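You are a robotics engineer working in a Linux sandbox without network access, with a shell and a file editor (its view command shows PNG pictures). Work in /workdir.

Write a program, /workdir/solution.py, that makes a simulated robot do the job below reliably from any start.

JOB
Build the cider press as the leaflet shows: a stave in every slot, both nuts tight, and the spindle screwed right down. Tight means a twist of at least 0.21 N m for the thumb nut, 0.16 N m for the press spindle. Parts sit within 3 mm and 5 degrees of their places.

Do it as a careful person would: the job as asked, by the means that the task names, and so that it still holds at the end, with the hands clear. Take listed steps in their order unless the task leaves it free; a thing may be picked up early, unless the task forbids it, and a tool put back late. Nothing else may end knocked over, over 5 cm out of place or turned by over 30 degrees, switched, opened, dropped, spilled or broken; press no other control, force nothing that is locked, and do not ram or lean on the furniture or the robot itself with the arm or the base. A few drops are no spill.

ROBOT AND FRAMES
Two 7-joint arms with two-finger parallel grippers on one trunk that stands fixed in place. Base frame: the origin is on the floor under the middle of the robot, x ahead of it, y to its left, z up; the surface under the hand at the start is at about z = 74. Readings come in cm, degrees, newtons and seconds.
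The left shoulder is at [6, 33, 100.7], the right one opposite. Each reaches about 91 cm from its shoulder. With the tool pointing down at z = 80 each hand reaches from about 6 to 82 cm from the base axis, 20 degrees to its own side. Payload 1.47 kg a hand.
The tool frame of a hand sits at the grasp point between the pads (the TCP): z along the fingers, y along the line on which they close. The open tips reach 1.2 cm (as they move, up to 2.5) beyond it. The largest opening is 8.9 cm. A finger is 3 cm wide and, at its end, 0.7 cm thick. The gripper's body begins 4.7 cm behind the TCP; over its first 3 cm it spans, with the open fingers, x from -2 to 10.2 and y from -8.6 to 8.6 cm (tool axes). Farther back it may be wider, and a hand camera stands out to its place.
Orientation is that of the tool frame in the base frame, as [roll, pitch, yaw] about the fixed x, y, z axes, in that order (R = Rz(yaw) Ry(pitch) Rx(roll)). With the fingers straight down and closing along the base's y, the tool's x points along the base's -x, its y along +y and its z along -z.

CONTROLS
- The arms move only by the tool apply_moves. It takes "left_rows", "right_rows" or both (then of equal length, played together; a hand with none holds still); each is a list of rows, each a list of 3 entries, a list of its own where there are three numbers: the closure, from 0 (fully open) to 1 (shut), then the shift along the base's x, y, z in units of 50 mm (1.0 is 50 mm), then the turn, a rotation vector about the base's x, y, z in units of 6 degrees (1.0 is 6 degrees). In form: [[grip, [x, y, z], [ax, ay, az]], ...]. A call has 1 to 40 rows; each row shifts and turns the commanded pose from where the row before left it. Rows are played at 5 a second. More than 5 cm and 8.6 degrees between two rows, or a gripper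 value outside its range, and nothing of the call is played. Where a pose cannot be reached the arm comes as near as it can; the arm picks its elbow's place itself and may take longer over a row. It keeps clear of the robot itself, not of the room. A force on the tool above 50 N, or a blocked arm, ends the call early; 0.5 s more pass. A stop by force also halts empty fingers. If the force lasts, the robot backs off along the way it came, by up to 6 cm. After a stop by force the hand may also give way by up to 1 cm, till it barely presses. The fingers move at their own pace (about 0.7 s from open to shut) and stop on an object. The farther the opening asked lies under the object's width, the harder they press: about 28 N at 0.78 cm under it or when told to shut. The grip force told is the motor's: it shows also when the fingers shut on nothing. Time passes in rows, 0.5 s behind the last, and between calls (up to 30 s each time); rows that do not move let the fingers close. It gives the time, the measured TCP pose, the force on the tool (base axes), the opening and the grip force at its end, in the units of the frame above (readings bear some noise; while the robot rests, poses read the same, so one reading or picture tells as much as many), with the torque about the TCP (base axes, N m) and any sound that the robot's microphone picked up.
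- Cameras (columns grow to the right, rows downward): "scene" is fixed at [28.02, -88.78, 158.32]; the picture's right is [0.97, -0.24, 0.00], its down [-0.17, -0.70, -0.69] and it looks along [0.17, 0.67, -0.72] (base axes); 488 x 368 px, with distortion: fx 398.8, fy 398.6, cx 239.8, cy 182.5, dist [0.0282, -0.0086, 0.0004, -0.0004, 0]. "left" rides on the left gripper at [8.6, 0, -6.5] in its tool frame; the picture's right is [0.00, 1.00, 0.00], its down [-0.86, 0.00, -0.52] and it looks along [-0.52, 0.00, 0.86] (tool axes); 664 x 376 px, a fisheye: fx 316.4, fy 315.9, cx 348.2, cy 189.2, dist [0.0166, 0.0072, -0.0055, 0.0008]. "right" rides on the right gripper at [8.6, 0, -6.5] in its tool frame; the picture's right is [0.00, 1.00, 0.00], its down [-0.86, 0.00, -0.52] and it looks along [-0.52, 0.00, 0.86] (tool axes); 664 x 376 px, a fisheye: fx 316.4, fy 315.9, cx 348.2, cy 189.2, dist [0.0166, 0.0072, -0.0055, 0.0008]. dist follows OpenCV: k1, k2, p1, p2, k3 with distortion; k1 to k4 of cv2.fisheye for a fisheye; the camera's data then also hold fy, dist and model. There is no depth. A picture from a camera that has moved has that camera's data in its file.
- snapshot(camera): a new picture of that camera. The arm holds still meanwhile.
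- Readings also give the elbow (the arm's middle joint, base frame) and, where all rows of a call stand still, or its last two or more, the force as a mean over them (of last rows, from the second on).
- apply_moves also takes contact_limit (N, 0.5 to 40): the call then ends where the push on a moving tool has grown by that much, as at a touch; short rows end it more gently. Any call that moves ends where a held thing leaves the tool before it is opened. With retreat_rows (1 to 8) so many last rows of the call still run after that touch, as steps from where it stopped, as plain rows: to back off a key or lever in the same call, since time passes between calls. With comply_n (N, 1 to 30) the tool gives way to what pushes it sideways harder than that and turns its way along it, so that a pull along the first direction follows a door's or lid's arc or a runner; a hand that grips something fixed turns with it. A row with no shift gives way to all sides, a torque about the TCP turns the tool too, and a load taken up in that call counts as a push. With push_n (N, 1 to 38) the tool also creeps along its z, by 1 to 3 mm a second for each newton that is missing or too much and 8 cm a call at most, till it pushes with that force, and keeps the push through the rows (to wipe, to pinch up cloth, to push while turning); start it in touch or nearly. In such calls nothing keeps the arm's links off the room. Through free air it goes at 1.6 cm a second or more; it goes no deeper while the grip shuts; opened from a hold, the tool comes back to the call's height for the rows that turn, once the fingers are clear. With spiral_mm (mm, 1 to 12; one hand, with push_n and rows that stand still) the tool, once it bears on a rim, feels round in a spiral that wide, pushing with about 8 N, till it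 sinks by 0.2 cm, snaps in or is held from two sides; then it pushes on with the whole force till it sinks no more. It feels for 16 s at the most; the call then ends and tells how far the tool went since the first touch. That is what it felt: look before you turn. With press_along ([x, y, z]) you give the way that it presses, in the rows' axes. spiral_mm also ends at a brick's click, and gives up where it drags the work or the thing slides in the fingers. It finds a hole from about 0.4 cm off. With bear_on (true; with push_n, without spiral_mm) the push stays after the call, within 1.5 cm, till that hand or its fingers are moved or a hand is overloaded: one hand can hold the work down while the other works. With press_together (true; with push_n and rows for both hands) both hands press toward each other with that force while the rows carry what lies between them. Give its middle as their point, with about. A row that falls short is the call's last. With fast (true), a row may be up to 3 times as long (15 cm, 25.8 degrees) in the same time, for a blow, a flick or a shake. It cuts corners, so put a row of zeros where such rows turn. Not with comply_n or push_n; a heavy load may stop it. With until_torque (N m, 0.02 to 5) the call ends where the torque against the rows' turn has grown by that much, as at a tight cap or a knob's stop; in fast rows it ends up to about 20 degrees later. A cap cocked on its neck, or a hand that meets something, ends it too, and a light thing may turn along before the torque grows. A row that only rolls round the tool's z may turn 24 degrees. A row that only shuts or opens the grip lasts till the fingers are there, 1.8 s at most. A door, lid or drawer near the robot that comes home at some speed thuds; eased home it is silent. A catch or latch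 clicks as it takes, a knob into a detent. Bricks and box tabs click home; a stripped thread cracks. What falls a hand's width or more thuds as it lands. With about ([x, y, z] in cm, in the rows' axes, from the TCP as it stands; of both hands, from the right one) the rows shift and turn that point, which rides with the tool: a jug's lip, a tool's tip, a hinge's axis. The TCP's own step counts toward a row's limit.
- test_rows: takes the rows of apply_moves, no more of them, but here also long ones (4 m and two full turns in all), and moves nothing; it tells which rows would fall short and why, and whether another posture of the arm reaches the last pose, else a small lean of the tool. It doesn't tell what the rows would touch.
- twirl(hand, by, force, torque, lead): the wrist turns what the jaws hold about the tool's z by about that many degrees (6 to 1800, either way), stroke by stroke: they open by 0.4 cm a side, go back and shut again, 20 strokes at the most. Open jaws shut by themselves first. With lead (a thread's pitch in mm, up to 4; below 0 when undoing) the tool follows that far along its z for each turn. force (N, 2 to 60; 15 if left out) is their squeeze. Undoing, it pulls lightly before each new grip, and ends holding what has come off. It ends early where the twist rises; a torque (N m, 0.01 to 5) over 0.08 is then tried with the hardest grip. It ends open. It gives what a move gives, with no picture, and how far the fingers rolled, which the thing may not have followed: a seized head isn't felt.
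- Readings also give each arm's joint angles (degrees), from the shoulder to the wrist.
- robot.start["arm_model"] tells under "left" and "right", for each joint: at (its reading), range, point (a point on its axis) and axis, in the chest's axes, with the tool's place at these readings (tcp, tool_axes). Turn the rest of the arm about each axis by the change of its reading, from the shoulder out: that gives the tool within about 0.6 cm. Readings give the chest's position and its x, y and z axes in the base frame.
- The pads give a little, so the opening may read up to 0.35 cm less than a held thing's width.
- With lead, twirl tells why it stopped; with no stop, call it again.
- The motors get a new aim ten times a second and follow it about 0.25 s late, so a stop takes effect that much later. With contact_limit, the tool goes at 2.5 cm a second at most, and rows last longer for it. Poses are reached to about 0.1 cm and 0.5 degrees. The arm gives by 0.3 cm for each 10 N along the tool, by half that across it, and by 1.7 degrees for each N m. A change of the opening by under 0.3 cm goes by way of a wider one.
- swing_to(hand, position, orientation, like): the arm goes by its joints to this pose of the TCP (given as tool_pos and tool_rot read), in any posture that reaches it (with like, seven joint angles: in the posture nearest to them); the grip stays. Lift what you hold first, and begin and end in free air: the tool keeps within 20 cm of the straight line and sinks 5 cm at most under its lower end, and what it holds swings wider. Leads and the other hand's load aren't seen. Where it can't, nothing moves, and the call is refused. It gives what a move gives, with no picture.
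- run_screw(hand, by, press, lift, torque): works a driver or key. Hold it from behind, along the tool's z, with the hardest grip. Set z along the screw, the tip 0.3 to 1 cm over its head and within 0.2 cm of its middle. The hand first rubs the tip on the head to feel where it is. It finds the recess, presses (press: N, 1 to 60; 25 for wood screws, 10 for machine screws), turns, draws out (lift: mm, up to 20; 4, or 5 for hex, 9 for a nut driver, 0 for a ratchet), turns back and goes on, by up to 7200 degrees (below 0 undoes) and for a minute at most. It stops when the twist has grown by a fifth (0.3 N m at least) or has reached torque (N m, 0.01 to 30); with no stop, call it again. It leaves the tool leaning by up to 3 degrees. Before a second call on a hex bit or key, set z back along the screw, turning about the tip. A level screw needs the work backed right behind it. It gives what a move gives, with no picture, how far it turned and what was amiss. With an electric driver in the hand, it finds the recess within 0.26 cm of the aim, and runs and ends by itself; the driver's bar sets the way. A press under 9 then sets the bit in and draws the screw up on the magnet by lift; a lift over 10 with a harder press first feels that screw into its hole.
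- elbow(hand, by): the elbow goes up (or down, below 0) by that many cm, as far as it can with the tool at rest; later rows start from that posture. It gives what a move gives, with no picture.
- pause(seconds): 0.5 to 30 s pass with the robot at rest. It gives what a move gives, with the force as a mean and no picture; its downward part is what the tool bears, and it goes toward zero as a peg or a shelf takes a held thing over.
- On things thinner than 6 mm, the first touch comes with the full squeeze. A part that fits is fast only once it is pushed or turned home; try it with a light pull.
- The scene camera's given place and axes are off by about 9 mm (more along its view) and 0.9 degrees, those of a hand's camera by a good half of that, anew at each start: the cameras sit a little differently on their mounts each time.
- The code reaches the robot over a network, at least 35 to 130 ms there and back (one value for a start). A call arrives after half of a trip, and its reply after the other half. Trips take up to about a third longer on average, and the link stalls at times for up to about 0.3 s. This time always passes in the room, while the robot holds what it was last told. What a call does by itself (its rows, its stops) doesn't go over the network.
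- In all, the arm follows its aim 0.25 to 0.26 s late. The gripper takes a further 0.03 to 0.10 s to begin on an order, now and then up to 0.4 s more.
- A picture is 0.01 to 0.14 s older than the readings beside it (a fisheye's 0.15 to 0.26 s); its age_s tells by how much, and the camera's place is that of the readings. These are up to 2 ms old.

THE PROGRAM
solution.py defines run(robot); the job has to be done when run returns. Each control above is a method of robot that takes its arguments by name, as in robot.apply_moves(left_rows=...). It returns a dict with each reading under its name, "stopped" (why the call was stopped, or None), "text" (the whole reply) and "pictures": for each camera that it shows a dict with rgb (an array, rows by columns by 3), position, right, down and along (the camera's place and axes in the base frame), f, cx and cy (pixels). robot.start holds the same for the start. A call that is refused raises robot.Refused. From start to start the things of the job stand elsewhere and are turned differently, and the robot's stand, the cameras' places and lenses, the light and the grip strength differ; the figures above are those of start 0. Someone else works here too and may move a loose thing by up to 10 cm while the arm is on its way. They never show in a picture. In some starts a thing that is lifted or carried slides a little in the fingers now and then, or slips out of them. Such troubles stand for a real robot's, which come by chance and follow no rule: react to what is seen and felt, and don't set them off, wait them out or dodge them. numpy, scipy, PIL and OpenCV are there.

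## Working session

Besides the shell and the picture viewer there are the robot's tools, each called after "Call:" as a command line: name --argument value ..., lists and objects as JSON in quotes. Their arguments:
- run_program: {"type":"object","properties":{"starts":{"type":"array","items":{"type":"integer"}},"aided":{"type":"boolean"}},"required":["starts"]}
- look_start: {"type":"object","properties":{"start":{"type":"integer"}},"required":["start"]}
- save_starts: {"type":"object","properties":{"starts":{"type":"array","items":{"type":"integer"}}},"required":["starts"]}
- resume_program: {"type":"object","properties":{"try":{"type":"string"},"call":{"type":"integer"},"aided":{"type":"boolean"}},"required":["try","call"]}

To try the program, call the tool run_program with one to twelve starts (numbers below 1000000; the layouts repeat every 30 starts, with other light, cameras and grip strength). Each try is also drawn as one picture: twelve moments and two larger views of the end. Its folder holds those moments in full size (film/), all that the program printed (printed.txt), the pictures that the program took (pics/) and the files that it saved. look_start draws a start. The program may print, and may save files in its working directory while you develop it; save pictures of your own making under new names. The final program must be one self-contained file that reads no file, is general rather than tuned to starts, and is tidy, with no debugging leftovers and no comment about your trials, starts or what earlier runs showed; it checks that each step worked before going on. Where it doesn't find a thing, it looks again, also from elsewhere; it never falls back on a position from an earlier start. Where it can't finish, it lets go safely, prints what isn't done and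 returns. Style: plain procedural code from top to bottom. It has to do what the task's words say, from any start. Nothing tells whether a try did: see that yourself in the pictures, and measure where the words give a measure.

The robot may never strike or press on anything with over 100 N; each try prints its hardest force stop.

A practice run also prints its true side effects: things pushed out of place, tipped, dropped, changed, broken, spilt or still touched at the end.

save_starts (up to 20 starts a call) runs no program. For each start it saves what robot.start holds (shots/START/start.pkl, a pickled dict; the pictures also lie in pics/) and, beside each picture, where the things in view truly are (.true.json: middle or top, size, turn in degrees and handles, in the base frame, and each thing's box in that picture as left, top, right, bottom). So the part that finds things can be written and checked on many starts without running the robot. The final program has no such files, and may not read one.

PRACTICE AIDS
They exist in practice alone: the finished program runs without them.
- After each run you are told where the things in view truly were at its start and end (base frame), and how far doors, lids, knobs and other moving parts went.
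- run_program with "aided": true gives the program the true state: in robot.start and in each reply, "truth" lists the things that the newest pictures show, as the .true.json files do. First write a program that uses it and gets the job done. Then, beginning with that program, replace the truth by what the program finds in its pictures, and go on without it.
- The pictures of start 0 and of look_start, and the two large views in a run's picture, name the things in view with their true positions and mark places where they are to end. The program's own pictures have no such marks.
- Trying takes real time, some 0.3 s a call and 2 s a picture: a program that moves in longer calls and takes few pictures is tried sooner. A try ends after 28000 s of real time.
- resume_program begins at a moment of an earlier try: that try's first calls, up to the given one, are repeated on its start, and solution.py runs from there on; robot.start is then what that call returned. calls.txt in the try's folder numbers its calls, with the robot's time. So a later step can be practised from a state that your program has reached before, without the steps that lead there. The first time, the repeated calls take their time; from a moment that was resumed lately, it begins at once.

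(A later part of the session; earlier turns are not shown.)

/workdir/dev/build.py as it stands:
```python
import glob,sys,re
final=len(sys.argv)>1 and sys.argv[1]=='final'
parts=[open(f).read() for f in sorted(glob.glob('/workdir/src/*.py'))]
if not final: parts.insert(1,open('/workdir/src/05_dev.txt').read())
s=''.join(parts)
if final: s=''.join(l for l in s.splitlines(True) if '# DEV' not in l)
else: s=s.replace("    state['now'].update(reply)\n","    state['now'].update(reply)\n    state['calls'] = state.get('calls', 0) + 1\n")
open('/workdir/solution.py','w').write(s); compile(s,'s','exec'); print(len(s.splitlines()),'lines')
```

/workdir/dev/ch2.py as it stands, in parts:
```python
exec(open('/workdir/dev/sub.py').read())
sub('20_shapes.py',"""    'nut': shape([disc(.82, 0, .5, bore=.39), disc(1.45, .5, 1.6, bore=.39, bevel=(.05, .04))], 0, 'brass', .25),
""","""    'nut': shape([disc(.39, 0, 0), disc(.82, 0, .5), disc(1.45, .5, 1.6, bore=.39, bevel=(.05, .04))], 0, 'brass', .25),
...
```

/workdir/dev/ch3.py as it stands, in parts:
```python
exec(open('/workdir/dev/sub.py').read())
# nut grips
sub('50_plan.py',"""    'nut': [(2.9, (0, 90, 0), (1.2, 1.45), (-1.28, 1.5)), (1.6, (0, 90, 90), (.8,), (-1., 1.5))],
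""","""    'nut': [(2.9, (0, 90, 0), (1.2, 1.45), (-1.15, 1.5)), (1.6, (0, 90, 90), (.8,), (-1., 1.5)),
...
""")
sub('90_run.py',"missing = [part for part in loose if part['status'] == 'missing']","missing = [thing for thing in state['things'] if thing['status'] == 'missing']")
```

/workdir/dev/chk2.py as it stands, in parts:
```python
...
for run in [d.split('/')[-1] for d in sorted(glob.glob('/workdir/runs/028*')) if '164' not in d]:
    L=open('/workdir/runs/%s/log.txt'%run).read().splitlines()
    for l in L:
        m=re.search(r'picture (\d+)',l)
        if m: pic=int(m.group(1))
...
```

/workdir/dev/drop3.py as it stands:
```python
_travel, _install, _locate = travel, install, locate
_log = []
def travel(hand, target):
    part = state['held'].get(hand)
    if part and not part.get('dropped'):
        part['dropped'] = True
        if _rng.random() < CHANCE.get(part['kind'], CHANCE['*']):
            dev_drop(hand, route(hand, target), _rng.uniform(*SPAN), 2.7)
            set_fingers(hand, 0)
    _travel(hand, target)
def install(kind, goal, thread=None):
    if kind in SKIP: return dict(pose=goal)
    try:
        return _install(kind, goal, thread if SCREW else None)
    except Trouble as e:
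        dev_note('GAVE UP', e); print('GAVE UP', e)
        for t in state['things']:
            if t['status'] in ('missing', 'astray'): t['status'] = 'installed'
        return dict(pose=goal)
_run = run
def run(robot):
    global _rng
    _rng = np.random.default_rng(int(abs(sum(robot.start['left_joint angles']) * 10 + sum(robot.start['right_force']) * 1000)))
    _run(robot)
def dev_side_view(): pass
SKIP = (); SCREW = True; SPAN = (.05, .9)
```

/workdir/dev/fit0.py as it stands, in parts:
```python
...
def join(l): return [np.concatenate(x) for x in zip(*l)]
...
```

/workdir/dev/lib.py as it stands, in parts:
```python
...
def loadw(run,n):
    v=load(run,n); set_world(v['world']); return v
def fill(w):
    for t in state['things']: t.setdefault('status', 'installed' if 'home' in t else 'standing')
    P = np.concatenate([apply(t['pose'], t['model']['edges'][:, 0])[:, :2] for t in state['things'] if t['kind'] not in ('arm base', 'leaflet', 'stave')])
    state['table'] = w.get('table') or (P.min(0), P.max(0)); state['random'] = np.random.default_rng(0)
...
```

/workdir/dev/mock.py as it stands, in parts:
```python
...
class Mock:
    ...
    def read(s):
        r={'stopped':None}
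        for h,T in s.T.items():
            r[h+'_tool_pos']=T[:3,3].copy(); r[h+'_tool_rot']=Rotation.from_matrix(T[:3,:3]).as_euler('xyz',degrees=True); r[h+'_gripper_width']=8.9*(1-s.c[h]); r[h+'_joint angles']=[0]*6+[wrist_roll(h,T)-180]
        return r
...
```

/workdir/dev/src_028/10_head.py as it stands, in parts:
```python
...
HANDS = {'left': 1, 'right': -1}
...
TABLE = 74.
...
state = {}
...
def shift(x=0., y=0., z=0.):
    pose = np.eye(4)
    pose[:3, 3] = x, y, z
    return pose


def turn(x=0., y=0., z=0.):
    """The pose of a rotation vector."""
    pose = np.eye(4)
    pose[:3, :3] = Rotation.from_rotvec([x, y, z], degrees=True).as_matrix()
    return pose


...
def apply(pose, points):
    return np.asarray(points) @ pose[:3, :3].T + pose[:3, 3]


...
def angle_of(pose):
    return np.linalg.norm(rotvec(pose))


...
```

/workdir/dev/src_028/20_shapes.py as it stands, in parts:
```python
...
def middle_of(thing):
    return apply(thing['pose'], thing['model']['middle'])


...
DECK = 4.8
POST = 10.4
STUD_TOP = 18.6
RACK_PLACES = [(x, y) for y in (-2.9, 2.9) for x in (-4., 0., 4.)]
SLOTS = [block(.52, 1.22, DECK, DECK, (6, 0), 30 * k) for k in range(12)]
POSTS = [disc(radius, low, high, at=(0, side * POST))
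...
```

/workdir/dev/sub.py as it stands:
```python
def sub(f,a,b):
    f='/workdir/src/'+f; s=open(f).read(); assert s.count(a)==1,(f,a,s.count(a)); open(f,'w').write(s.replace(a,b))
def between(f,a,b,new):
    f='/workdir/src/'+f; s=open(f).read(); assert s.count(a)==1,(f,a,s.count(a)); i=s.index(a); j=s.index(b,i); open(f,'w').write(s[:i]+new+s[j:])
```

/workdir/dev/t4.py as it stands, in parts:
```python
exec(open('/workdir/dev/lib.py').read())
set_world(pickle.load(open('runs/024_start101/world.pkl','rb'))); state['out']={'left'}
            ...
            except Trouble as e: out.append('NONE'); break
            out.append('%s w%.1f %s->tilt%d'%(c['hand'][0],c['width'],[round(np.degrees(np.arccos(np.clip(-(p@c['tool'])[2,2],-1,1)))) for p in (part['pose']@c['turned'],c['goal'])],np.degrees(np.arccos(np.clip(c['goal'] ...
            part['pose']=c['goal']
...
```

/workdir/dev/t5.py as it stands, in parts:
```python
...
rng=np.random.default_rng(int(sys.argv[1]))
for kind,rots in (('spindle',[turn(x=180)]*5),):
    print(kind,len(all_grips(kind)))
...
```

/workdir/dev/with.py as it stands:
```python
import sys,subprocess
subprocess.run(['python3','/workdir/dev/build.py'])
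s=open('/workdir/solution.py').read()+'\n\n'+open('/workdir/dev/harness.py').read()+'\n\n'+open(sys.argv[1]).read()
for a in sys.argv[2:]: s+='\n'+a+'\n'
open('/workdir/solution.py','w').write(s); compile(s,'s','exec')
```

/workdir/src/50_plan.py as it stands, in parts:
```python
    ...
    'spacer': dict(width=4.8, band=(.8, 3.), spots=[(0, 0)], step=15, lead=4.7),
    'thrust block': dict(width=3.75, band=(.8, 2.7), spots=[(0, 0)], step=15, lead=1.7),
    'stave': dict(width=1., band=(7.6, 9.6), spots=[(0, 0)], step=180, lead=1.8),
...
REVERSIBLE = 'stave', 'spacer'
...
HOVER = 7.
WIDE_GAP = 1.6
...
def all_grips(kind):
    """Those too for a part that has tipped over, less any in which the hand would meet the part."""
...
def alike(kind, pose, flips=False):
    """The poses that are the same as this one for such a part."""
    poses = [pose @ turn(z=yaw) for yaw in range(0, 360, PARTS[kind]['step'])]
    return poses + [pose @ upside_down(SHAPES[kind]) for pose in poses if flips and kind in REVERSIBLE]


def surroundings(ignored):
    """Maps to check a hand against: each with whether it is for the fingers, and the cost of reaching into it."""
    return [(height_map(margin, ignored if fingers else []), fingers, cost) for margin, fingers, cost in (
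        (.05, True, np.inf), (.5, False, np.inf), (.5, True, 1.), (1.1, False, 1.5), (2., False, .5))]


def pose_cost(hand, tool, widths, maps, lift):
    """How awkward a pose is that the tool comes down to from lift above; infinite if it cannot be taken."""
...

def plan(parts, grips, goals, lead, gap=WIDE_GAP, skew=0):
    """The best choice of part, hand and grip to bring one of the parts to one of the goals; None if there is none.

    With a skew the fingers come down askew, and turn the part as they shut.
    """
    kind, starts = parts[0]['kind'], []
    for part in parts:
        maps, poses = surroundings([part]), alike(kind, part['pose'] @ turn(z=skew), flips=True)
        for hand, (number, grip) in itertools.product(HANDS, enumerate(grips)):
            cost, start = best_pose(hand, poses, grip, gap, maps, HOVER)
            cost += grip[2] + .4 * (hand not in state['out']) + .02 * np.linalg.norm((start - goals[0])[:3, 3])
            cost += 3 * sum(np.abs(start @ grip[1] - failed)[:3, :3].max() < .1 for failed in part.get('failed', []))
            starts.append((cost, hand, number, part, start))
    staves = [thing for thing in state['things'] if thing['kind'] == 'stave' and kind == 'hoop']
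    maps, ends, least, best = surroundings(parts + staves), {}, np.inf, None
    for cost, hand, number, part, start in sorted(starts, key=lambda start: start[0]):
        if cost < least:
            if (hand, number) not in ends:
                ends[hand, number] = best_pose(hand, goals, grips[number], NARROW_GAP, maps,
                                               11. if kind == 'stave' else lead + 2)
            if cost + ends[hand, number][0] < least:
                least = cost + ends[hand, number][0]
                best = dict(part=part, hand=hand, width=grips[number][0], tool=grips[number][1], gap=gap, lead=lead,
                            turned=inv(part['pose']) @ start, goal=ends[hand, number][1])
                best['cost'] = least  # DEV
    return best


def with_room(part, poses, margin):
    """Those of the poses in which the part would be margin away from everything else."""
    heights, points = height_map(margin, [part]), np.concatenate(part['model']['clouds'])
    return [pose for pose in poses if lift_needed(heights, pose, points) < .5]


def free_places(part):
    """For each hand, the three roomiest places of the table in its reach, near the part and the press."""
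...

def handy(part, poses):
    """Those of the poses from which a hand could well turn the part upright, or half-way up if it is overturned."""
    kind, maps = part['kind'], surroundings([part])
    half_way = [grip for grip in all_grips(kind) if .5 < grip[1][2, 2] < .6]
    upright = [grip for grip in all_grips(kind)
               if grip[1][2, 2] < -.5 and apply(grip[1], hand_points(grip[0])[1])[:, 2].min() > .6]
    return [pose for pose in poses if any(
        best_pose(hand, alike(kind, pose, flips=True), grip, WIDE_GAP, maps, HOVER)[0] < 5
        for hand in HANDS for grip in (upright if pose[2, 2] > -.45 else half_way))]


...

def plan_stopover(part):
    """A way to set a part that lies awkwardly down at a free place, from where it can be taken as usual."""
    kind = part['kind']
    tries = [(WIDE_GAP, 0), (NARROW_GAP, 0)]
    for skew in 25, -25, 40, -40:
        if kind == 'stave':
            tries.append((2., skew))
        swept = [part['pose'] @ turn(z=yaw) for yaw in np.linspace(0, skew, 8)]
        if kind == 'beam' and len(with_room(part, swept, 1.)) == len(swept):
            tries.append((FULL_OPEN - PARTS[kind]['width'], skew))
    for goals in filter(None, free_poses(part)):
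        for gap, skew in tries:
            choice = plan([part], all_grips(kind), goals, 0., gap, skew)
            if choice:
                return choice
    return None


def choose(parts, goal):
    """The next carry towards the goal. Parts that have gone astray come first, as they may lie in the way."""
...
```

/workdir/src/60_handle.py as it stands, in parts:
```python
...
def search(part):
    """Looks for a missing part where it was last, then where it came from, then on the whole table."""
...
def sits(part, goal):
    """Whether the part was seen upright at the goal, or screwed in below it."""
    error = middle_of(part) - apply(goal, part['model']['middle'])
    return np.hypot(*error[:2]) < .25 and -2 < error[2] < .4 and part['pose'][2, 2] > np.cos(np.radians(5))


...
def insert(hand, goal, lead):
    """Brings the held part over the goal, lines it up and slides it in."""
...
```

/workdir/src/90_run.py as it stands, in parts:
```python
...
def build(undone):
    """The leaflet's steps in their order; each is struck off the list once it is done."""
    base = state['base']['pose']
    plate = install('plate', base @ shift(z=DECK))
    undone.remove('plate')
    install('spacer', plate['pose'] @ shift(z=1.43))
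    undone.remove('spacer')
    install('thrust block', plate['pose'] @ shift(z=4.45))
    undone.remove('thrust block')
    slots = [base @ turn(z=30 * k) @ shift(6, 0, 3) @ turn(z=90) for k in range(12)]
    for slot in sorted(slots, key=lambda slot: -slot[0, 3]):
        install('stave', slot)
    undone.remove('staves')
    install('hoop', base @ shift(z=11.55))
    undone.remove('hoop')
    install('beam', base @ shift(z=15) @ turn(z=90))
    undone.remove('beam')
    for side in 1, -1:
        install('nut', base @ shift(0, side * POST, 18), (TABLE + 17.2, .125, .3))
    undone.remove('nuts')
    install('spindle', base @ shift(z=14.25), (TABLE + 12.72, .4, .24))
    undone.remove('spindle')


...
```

```bash
cd /workdir && pkill -f t4.py; python3 - <<'E'
exec(open('/workdir/dev/sub.py').read())
between('50_plan.py','def handy(part, poses):','\n\ndef plan_stopover','''def handy(part, poses, aims):
    """Those of the poses from which a hand could well bring the part to one of the aims."""
    kind, maps = part['kind'], surroundings([part])
    ways = [(hand, grip) for hand in HANDS for grip in all_grips(kind) if suits(hand, aims, grip, maps)]
    return [pose for pose in poses
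            if any(suits(hand, alike(kind, pose, flips=True), grip, maps) for hand, grip in ways)]


def free_poses(part):
    """Lists of poses for the part at free places: upright, half-way up if it is overturned, and tilted as it is.

    Tilted poses from which an earlier list can be reached come first. The spindle is not stood on its tip.
    """
    kind, model, tilts = part['kind'], part['model'], [part['pose']]
    if part['pose'][2, 2] < .2 and kind not in REVERSIBLE:
        tilts.insert(0, turn(y=90))
    places = [shift(*place) @ turn(z=yaw) for place in free_places(part) for yaw in range(0, 360, 20)]
    if kind == 'spindle':
        aims = alike(kind, state['base']['pose'] @ shift(z=SPINDLE_START))
    else:
        aims = with_room(part, places, 2.)
        yield aims
    for tilt in tilts:
        tilt = shift(*-apply(tilt, model['middle'])[:2], -apply(tilt, model['edges'][:, 0])[:, 2].min()) @ tilt
        poses = with_room(part, [place @ tilt for place in places[::2]], 3.)
        good = [pose for place in handy(part, poses, aims) for pose in alike(kind, place, flips=True)]
        aims = aims + good
        yield good
    yield [pose for place in poses for pose in alike(kind, place, flips=True)]
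''')
sub('50_plan.py','''def plan(parts, grips''','''def suits(hand, poses, grip, maps):
    """Whether the hand can take this grip with ease in one of a part's poses."""
    width, tool, _ = grip
    return any(pose_cost(hand, pose @ tool, (width, width + WIDE_GAP), maps, HOVER) < 6 for pose in poses)


def plan(parts, grips''')
sub('20_shapes.py',"STUD_TOP = 18.6\n","STUD_TOP = 18.6\nSPINDLE_START = 14.25\n")
sub('90_run.py',"base @ shift(z=14.25)","base @ shift(z=SPINDLE_START)")
E
sed -i "s/\[turn(x=180)\]\*5/[turn(x=180),turn(x=180),turn(x=-71),turn(x=180),turn(x=-71)]/" dev/t5.py; (python3 -u dev/t4.py 1 > /tmp/t4.txt 2>&1 &); timeout 300 python3 -u dev/t5.py 2; sleep 30; cat /tmp/t4.txt
```

```text
spindle 83
   [50.45 29.21 74.61] 180 l w1.1 [33, 33]->tilt180 | l w1.1 [33, 33]->tilt180 | l w1.1 [33, 33]->tilt180 | l w1.1 [33, 33]->tilt180 | l w1.1 [33, 33]->tilt180 32s
   [73.86 18.06 74.61] 180 l w1.1 [33, 33]->tilt180 | l w1.1 [33, 33]->tilt180 | l w1.1 [33, 33]->tilt180 | l w1.1 [33, 33]->tilt180 | l w1.1 [33, 33]->tilt180 34s
   [70.96 17.78 76.75] 71 l w5.4 [38, 33]->tilt0 | IN 0s
   [62.56 -5.44 74.61] 180 r w4.9 [28, 62]->tilt89 | r w4.9 [33, 57]->tilt0 | IN 3s
   [71.23 12.17 76.75] 71 l w5.4 [38, 33]->tilt0 | IN 0s
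   [41.35 19.67 74.61] 180 l w1.1 [33, 33]->tilt180 | l w1.1 [33, 33]->tilt180 | l w1.1 [33, 33]->tilt180 | l w1.1 [33, 33]->tilt180 | l w1.1 [33, 33]->tilt180 31s
   [74.08 10.33 74.61] 180 l w1.1 [33, 33]->tilt180 | l w1.1 [33, 33]->tilt180 | l w1.1 [33, 33]->tilt180 | l w1.1 [33, 33]->tilt180 | l w1.1 [33, 33]->tilt180 34s
   [ 50.38 -39.17  76.75] 71 r w1.1 [17, 54]->tilt0 | IN 0s
   [ 55.61 -12.94  74.61] 180 r w1.1 [33, 33]->tilt180 | r w4.9 [36, 54]->tilt89 | r w4.9 [33, 57]->tilt0 | IN 11s
   [49.99 37.32 76.75] 71 l w5.4 [38, 33]->tilt0 | IN 0s
peak MB 211.49609375
nut 88
   [ 67.6  -14.23  75.41] 90 r w1.6 [12, 3]->tilt89 | l w2.9 [33, 57]->tilt0 | IN 12s
   [44.69 -5.74 74.55] 180 l w2.9 [10, 10]->tilt180 | l w2.9 [57, 33]->tilt89 | l w2.9 [28, 62]->tilt0 | l w2.9 [0, 0]->tilt0 | IN 71s
   [49.18 23.78 75.41] 90 l w2.9 [28, 62]->tilt0 | l w2.9 [0, 0]->tilt0 | IN 3s
   [49.1  31.39 74.55] 180 l w2.9 [57, 33]->tilt89 | l w2.9 [28, 62]->tilt0 | l w2.9 [0, 0]->tilt0 | IN 16s
   [68.69 18.08 75.41] 90 l w1.6 [0, 0]->tilt89 | l w2.9 [33, 57]->tilt0 | IN 12s
   [70.68  0.11 74.55] 180 r w2.9 [57, 33]->tilt89 | r w2.9 [33, 57]->tilt0 | IN 12s
   [40.25 14.89 75.41] 90 l w1.6 [0, 0]->tilt89 | l w2.9 [28, 62]->tilt0 | l w2.9 [0, 0]->tilt0 | IN 18s
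```

```bash
cd /workdir && pkill -f t4.py; python3 - <<'E'
exec(open('/workdir/dev/sub.py').read())
between('50_plan.py','''    for tilt in tilts:
        tilt = shift''','\n\ndef plan_stopover','''    anywhere = []
    for tilt in tilts:
        tilt = shift(*-apply(tilt, model['middle'])[:2], -apply(tilt, model['edges'][:, 0])[:, 2].min()) @ tilt
        poses = with_room(part, [place @ tilt for place in places[::2]], 3.)
        good = [pose for place in handy(part, poses, aims) for pose in alike(kind, place, flips=True)]
        yield good
        aims = aims + good
        anywhere.append([pose for place in poses for pose in alike(kind, place, flips=True)])
    yield from anywhere
''')
E
grep -n "PLAN spindle" -A12 runs/028_start153/log.txt | grep picture | head -1; grep -n "PLAN spindle" -A12 runs/028_start158/log.txt | grep picture | head -1
cat > dev/t6.py <<'E'
exec(open('/workdir/dev/lib.py').read())
import re
run,kind,seed=sys.argv[1],sys.argv[2],int(sys.argv[3])
L=open('/workdir/runs/%s/log.txt'%run).read(); L=L[L.index('PLAN '+kind):]
loadw(run,int(re.search(r'picture (\d+)',L).group(1)))
b=state['base']['pose']
G={'plate':shift(z=DECK),'spacer':shift(z=6.2),'thrust block':shift(z=9.2),'hoop':shift(z=11.55),'beam':turn(z=90)@shift(z=15),'nut':shift(0,POST,18),'spindle':shift(z=14.25),'stave':shift(6,0,3)@turn(z=90)}
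rng=np.random.default_rng(seed)
part=[t for t in state['things'] if t['kind']==kind and t['status']!='installed'][0]
for a in sys.argv[4:]:
    R=turn(x=float(a))
    for k in range(500):
        p=turn(z=rng.uniform(0,360))@R@shift(*-part['model']['middle']); p=shift(rng.uniform(40,80),rng.uniform(-45,45),TABLE-apply(p,part['model']['edges'][:,0])[:,2].min())@p
        if with_room(part,[p],.7): break
    part.update(pose=p,status='astray'); out=[]; t0=time.time(); st=middle_of(part)
    for k in range(5):
        try: c=choose([part],b@G[kind])
        except Trouble as e: out.append('NONE'); break
        out.append('%s w%.1f %s->tilt%d'%(c['hand'][0],c['width'],[round(np.degrees(np.arccos(np.clip(-(p@c['tool'])[2,2],-1,1)))) for p in (part['pose']@c['turned'],c['goal'])],np.degrees(np.arccos(np.clip(c['goal'][2,2],-1,1)))))
        part['pose']=c['goal']
        if sits(part,b@G[kind]): out.append('IN'); break
    print('  ',st,round(angle_of(R)),' | '.join(out),'%.0fs'%(time.time()-t0))
E
(python3 -u dev/t6.py 028_start158 spindle 1 180 180 180 180 180 180 90 90 > /tmp/t4.txt 2>&1 &);  python3 -u dev/t6.py 028_start153 spindle 2 180 180 180 180 180 180 90 90; sleep 20; cat /tmp/t4.txt
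```

```text
536-[564 1400s] picture 92
588-[634 1565s] picture 105
   [51.94 28.28 74.61] 180 r w4.9 [57, 33]->tilt89 | l w4.9 [33, 57]->tilt0 | IN 4s
   [64.   20.57 74.61] 180 l w4.9 [57, 33]->tilt89 | r w4.9 [33, 57]->tilt0 | IN 4s
   [ 42.21 -20.25  74.61] 180 l w1.1 [33, 33]->tilt179 | l w4.9 [57, 33]->tilt89 | r w4.9 [54, 36]->tilt0 | IN 11s
   [ 62.49 -31.49  74.61] 180 r w4.9 [36, 54]->tilt89 | r w4.9 [33, 57]->tilt0 | IN 3s
   [66.77 -6.95 74.61] 180 l w4.9 [36, 54]->tilt89 | l w4.9 [33, 57]->tilt0 | IN 3s
   [78.7  16.48 74.61] 180 l w4.9 [57, 33]->tilt89 | r w4.9 [33, 57]->tilt0 | IN 3s
   [75.65 24.8  76.37] 90 l w5.4 [45, 45]->tilt0 | IN 0s
   [ 44.29 -35.59  76.37] 90 l w5.4 [45, 45]->tilt0 | IN 0s
   [ 78.02 -32.03  74.61] 180 r w1.1 [33, 33]->tilt179 | r w4.9 [57, 33]->tilt89 | r w4.9 [54, 36]->tilt0 | IN 10s
   [56.37  4.46 74.61] 180 r w4.9 [36, 54]->tilt89 | r w4.9 [33, 57]->tilt0 | IN 4s
   [70.14  3.43 74.61] 180 l w4.9 [36, 54]->tilt89 | l w4.9 [45, 45]->tilt0 | IN 3s
   [45.36 -8.72 74.61] 180 r w4.9 [57, 33]->tilt89 | r w4.9 [54, 36]->tilt0 | IN 4s
   [59.41 43.27 74.61] 180 l w4.9 [57, 33]->tilt89 | l w4.9 [54, 36]->tilt0 | IN 3s
   [68.99  3.71 74.61] 180 l w1.1 [33, 33]->tilt179 | l w4.9 [57, 33]->tilt89 | r w4.9 [54, 36]->tilt0 | IN 10s
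   [46.43 42.29 76.37] 90 l w5.4 [36, 54]->tilt0 | IN 0s
   [64.52 37.56 76.37] 90 l w5.4 [45, 45]->tilt0 | IN 0s
```

```bash
cd /workdir && python3 dev/with.py dev/drop3.py "CHANCE={'*':1,'plate':.3,'beam':.6,'spacer':.7,'thrust block':.7}; SKIP=('stave','hoop'); SCREW=False"
```

```text
1555 lines
```

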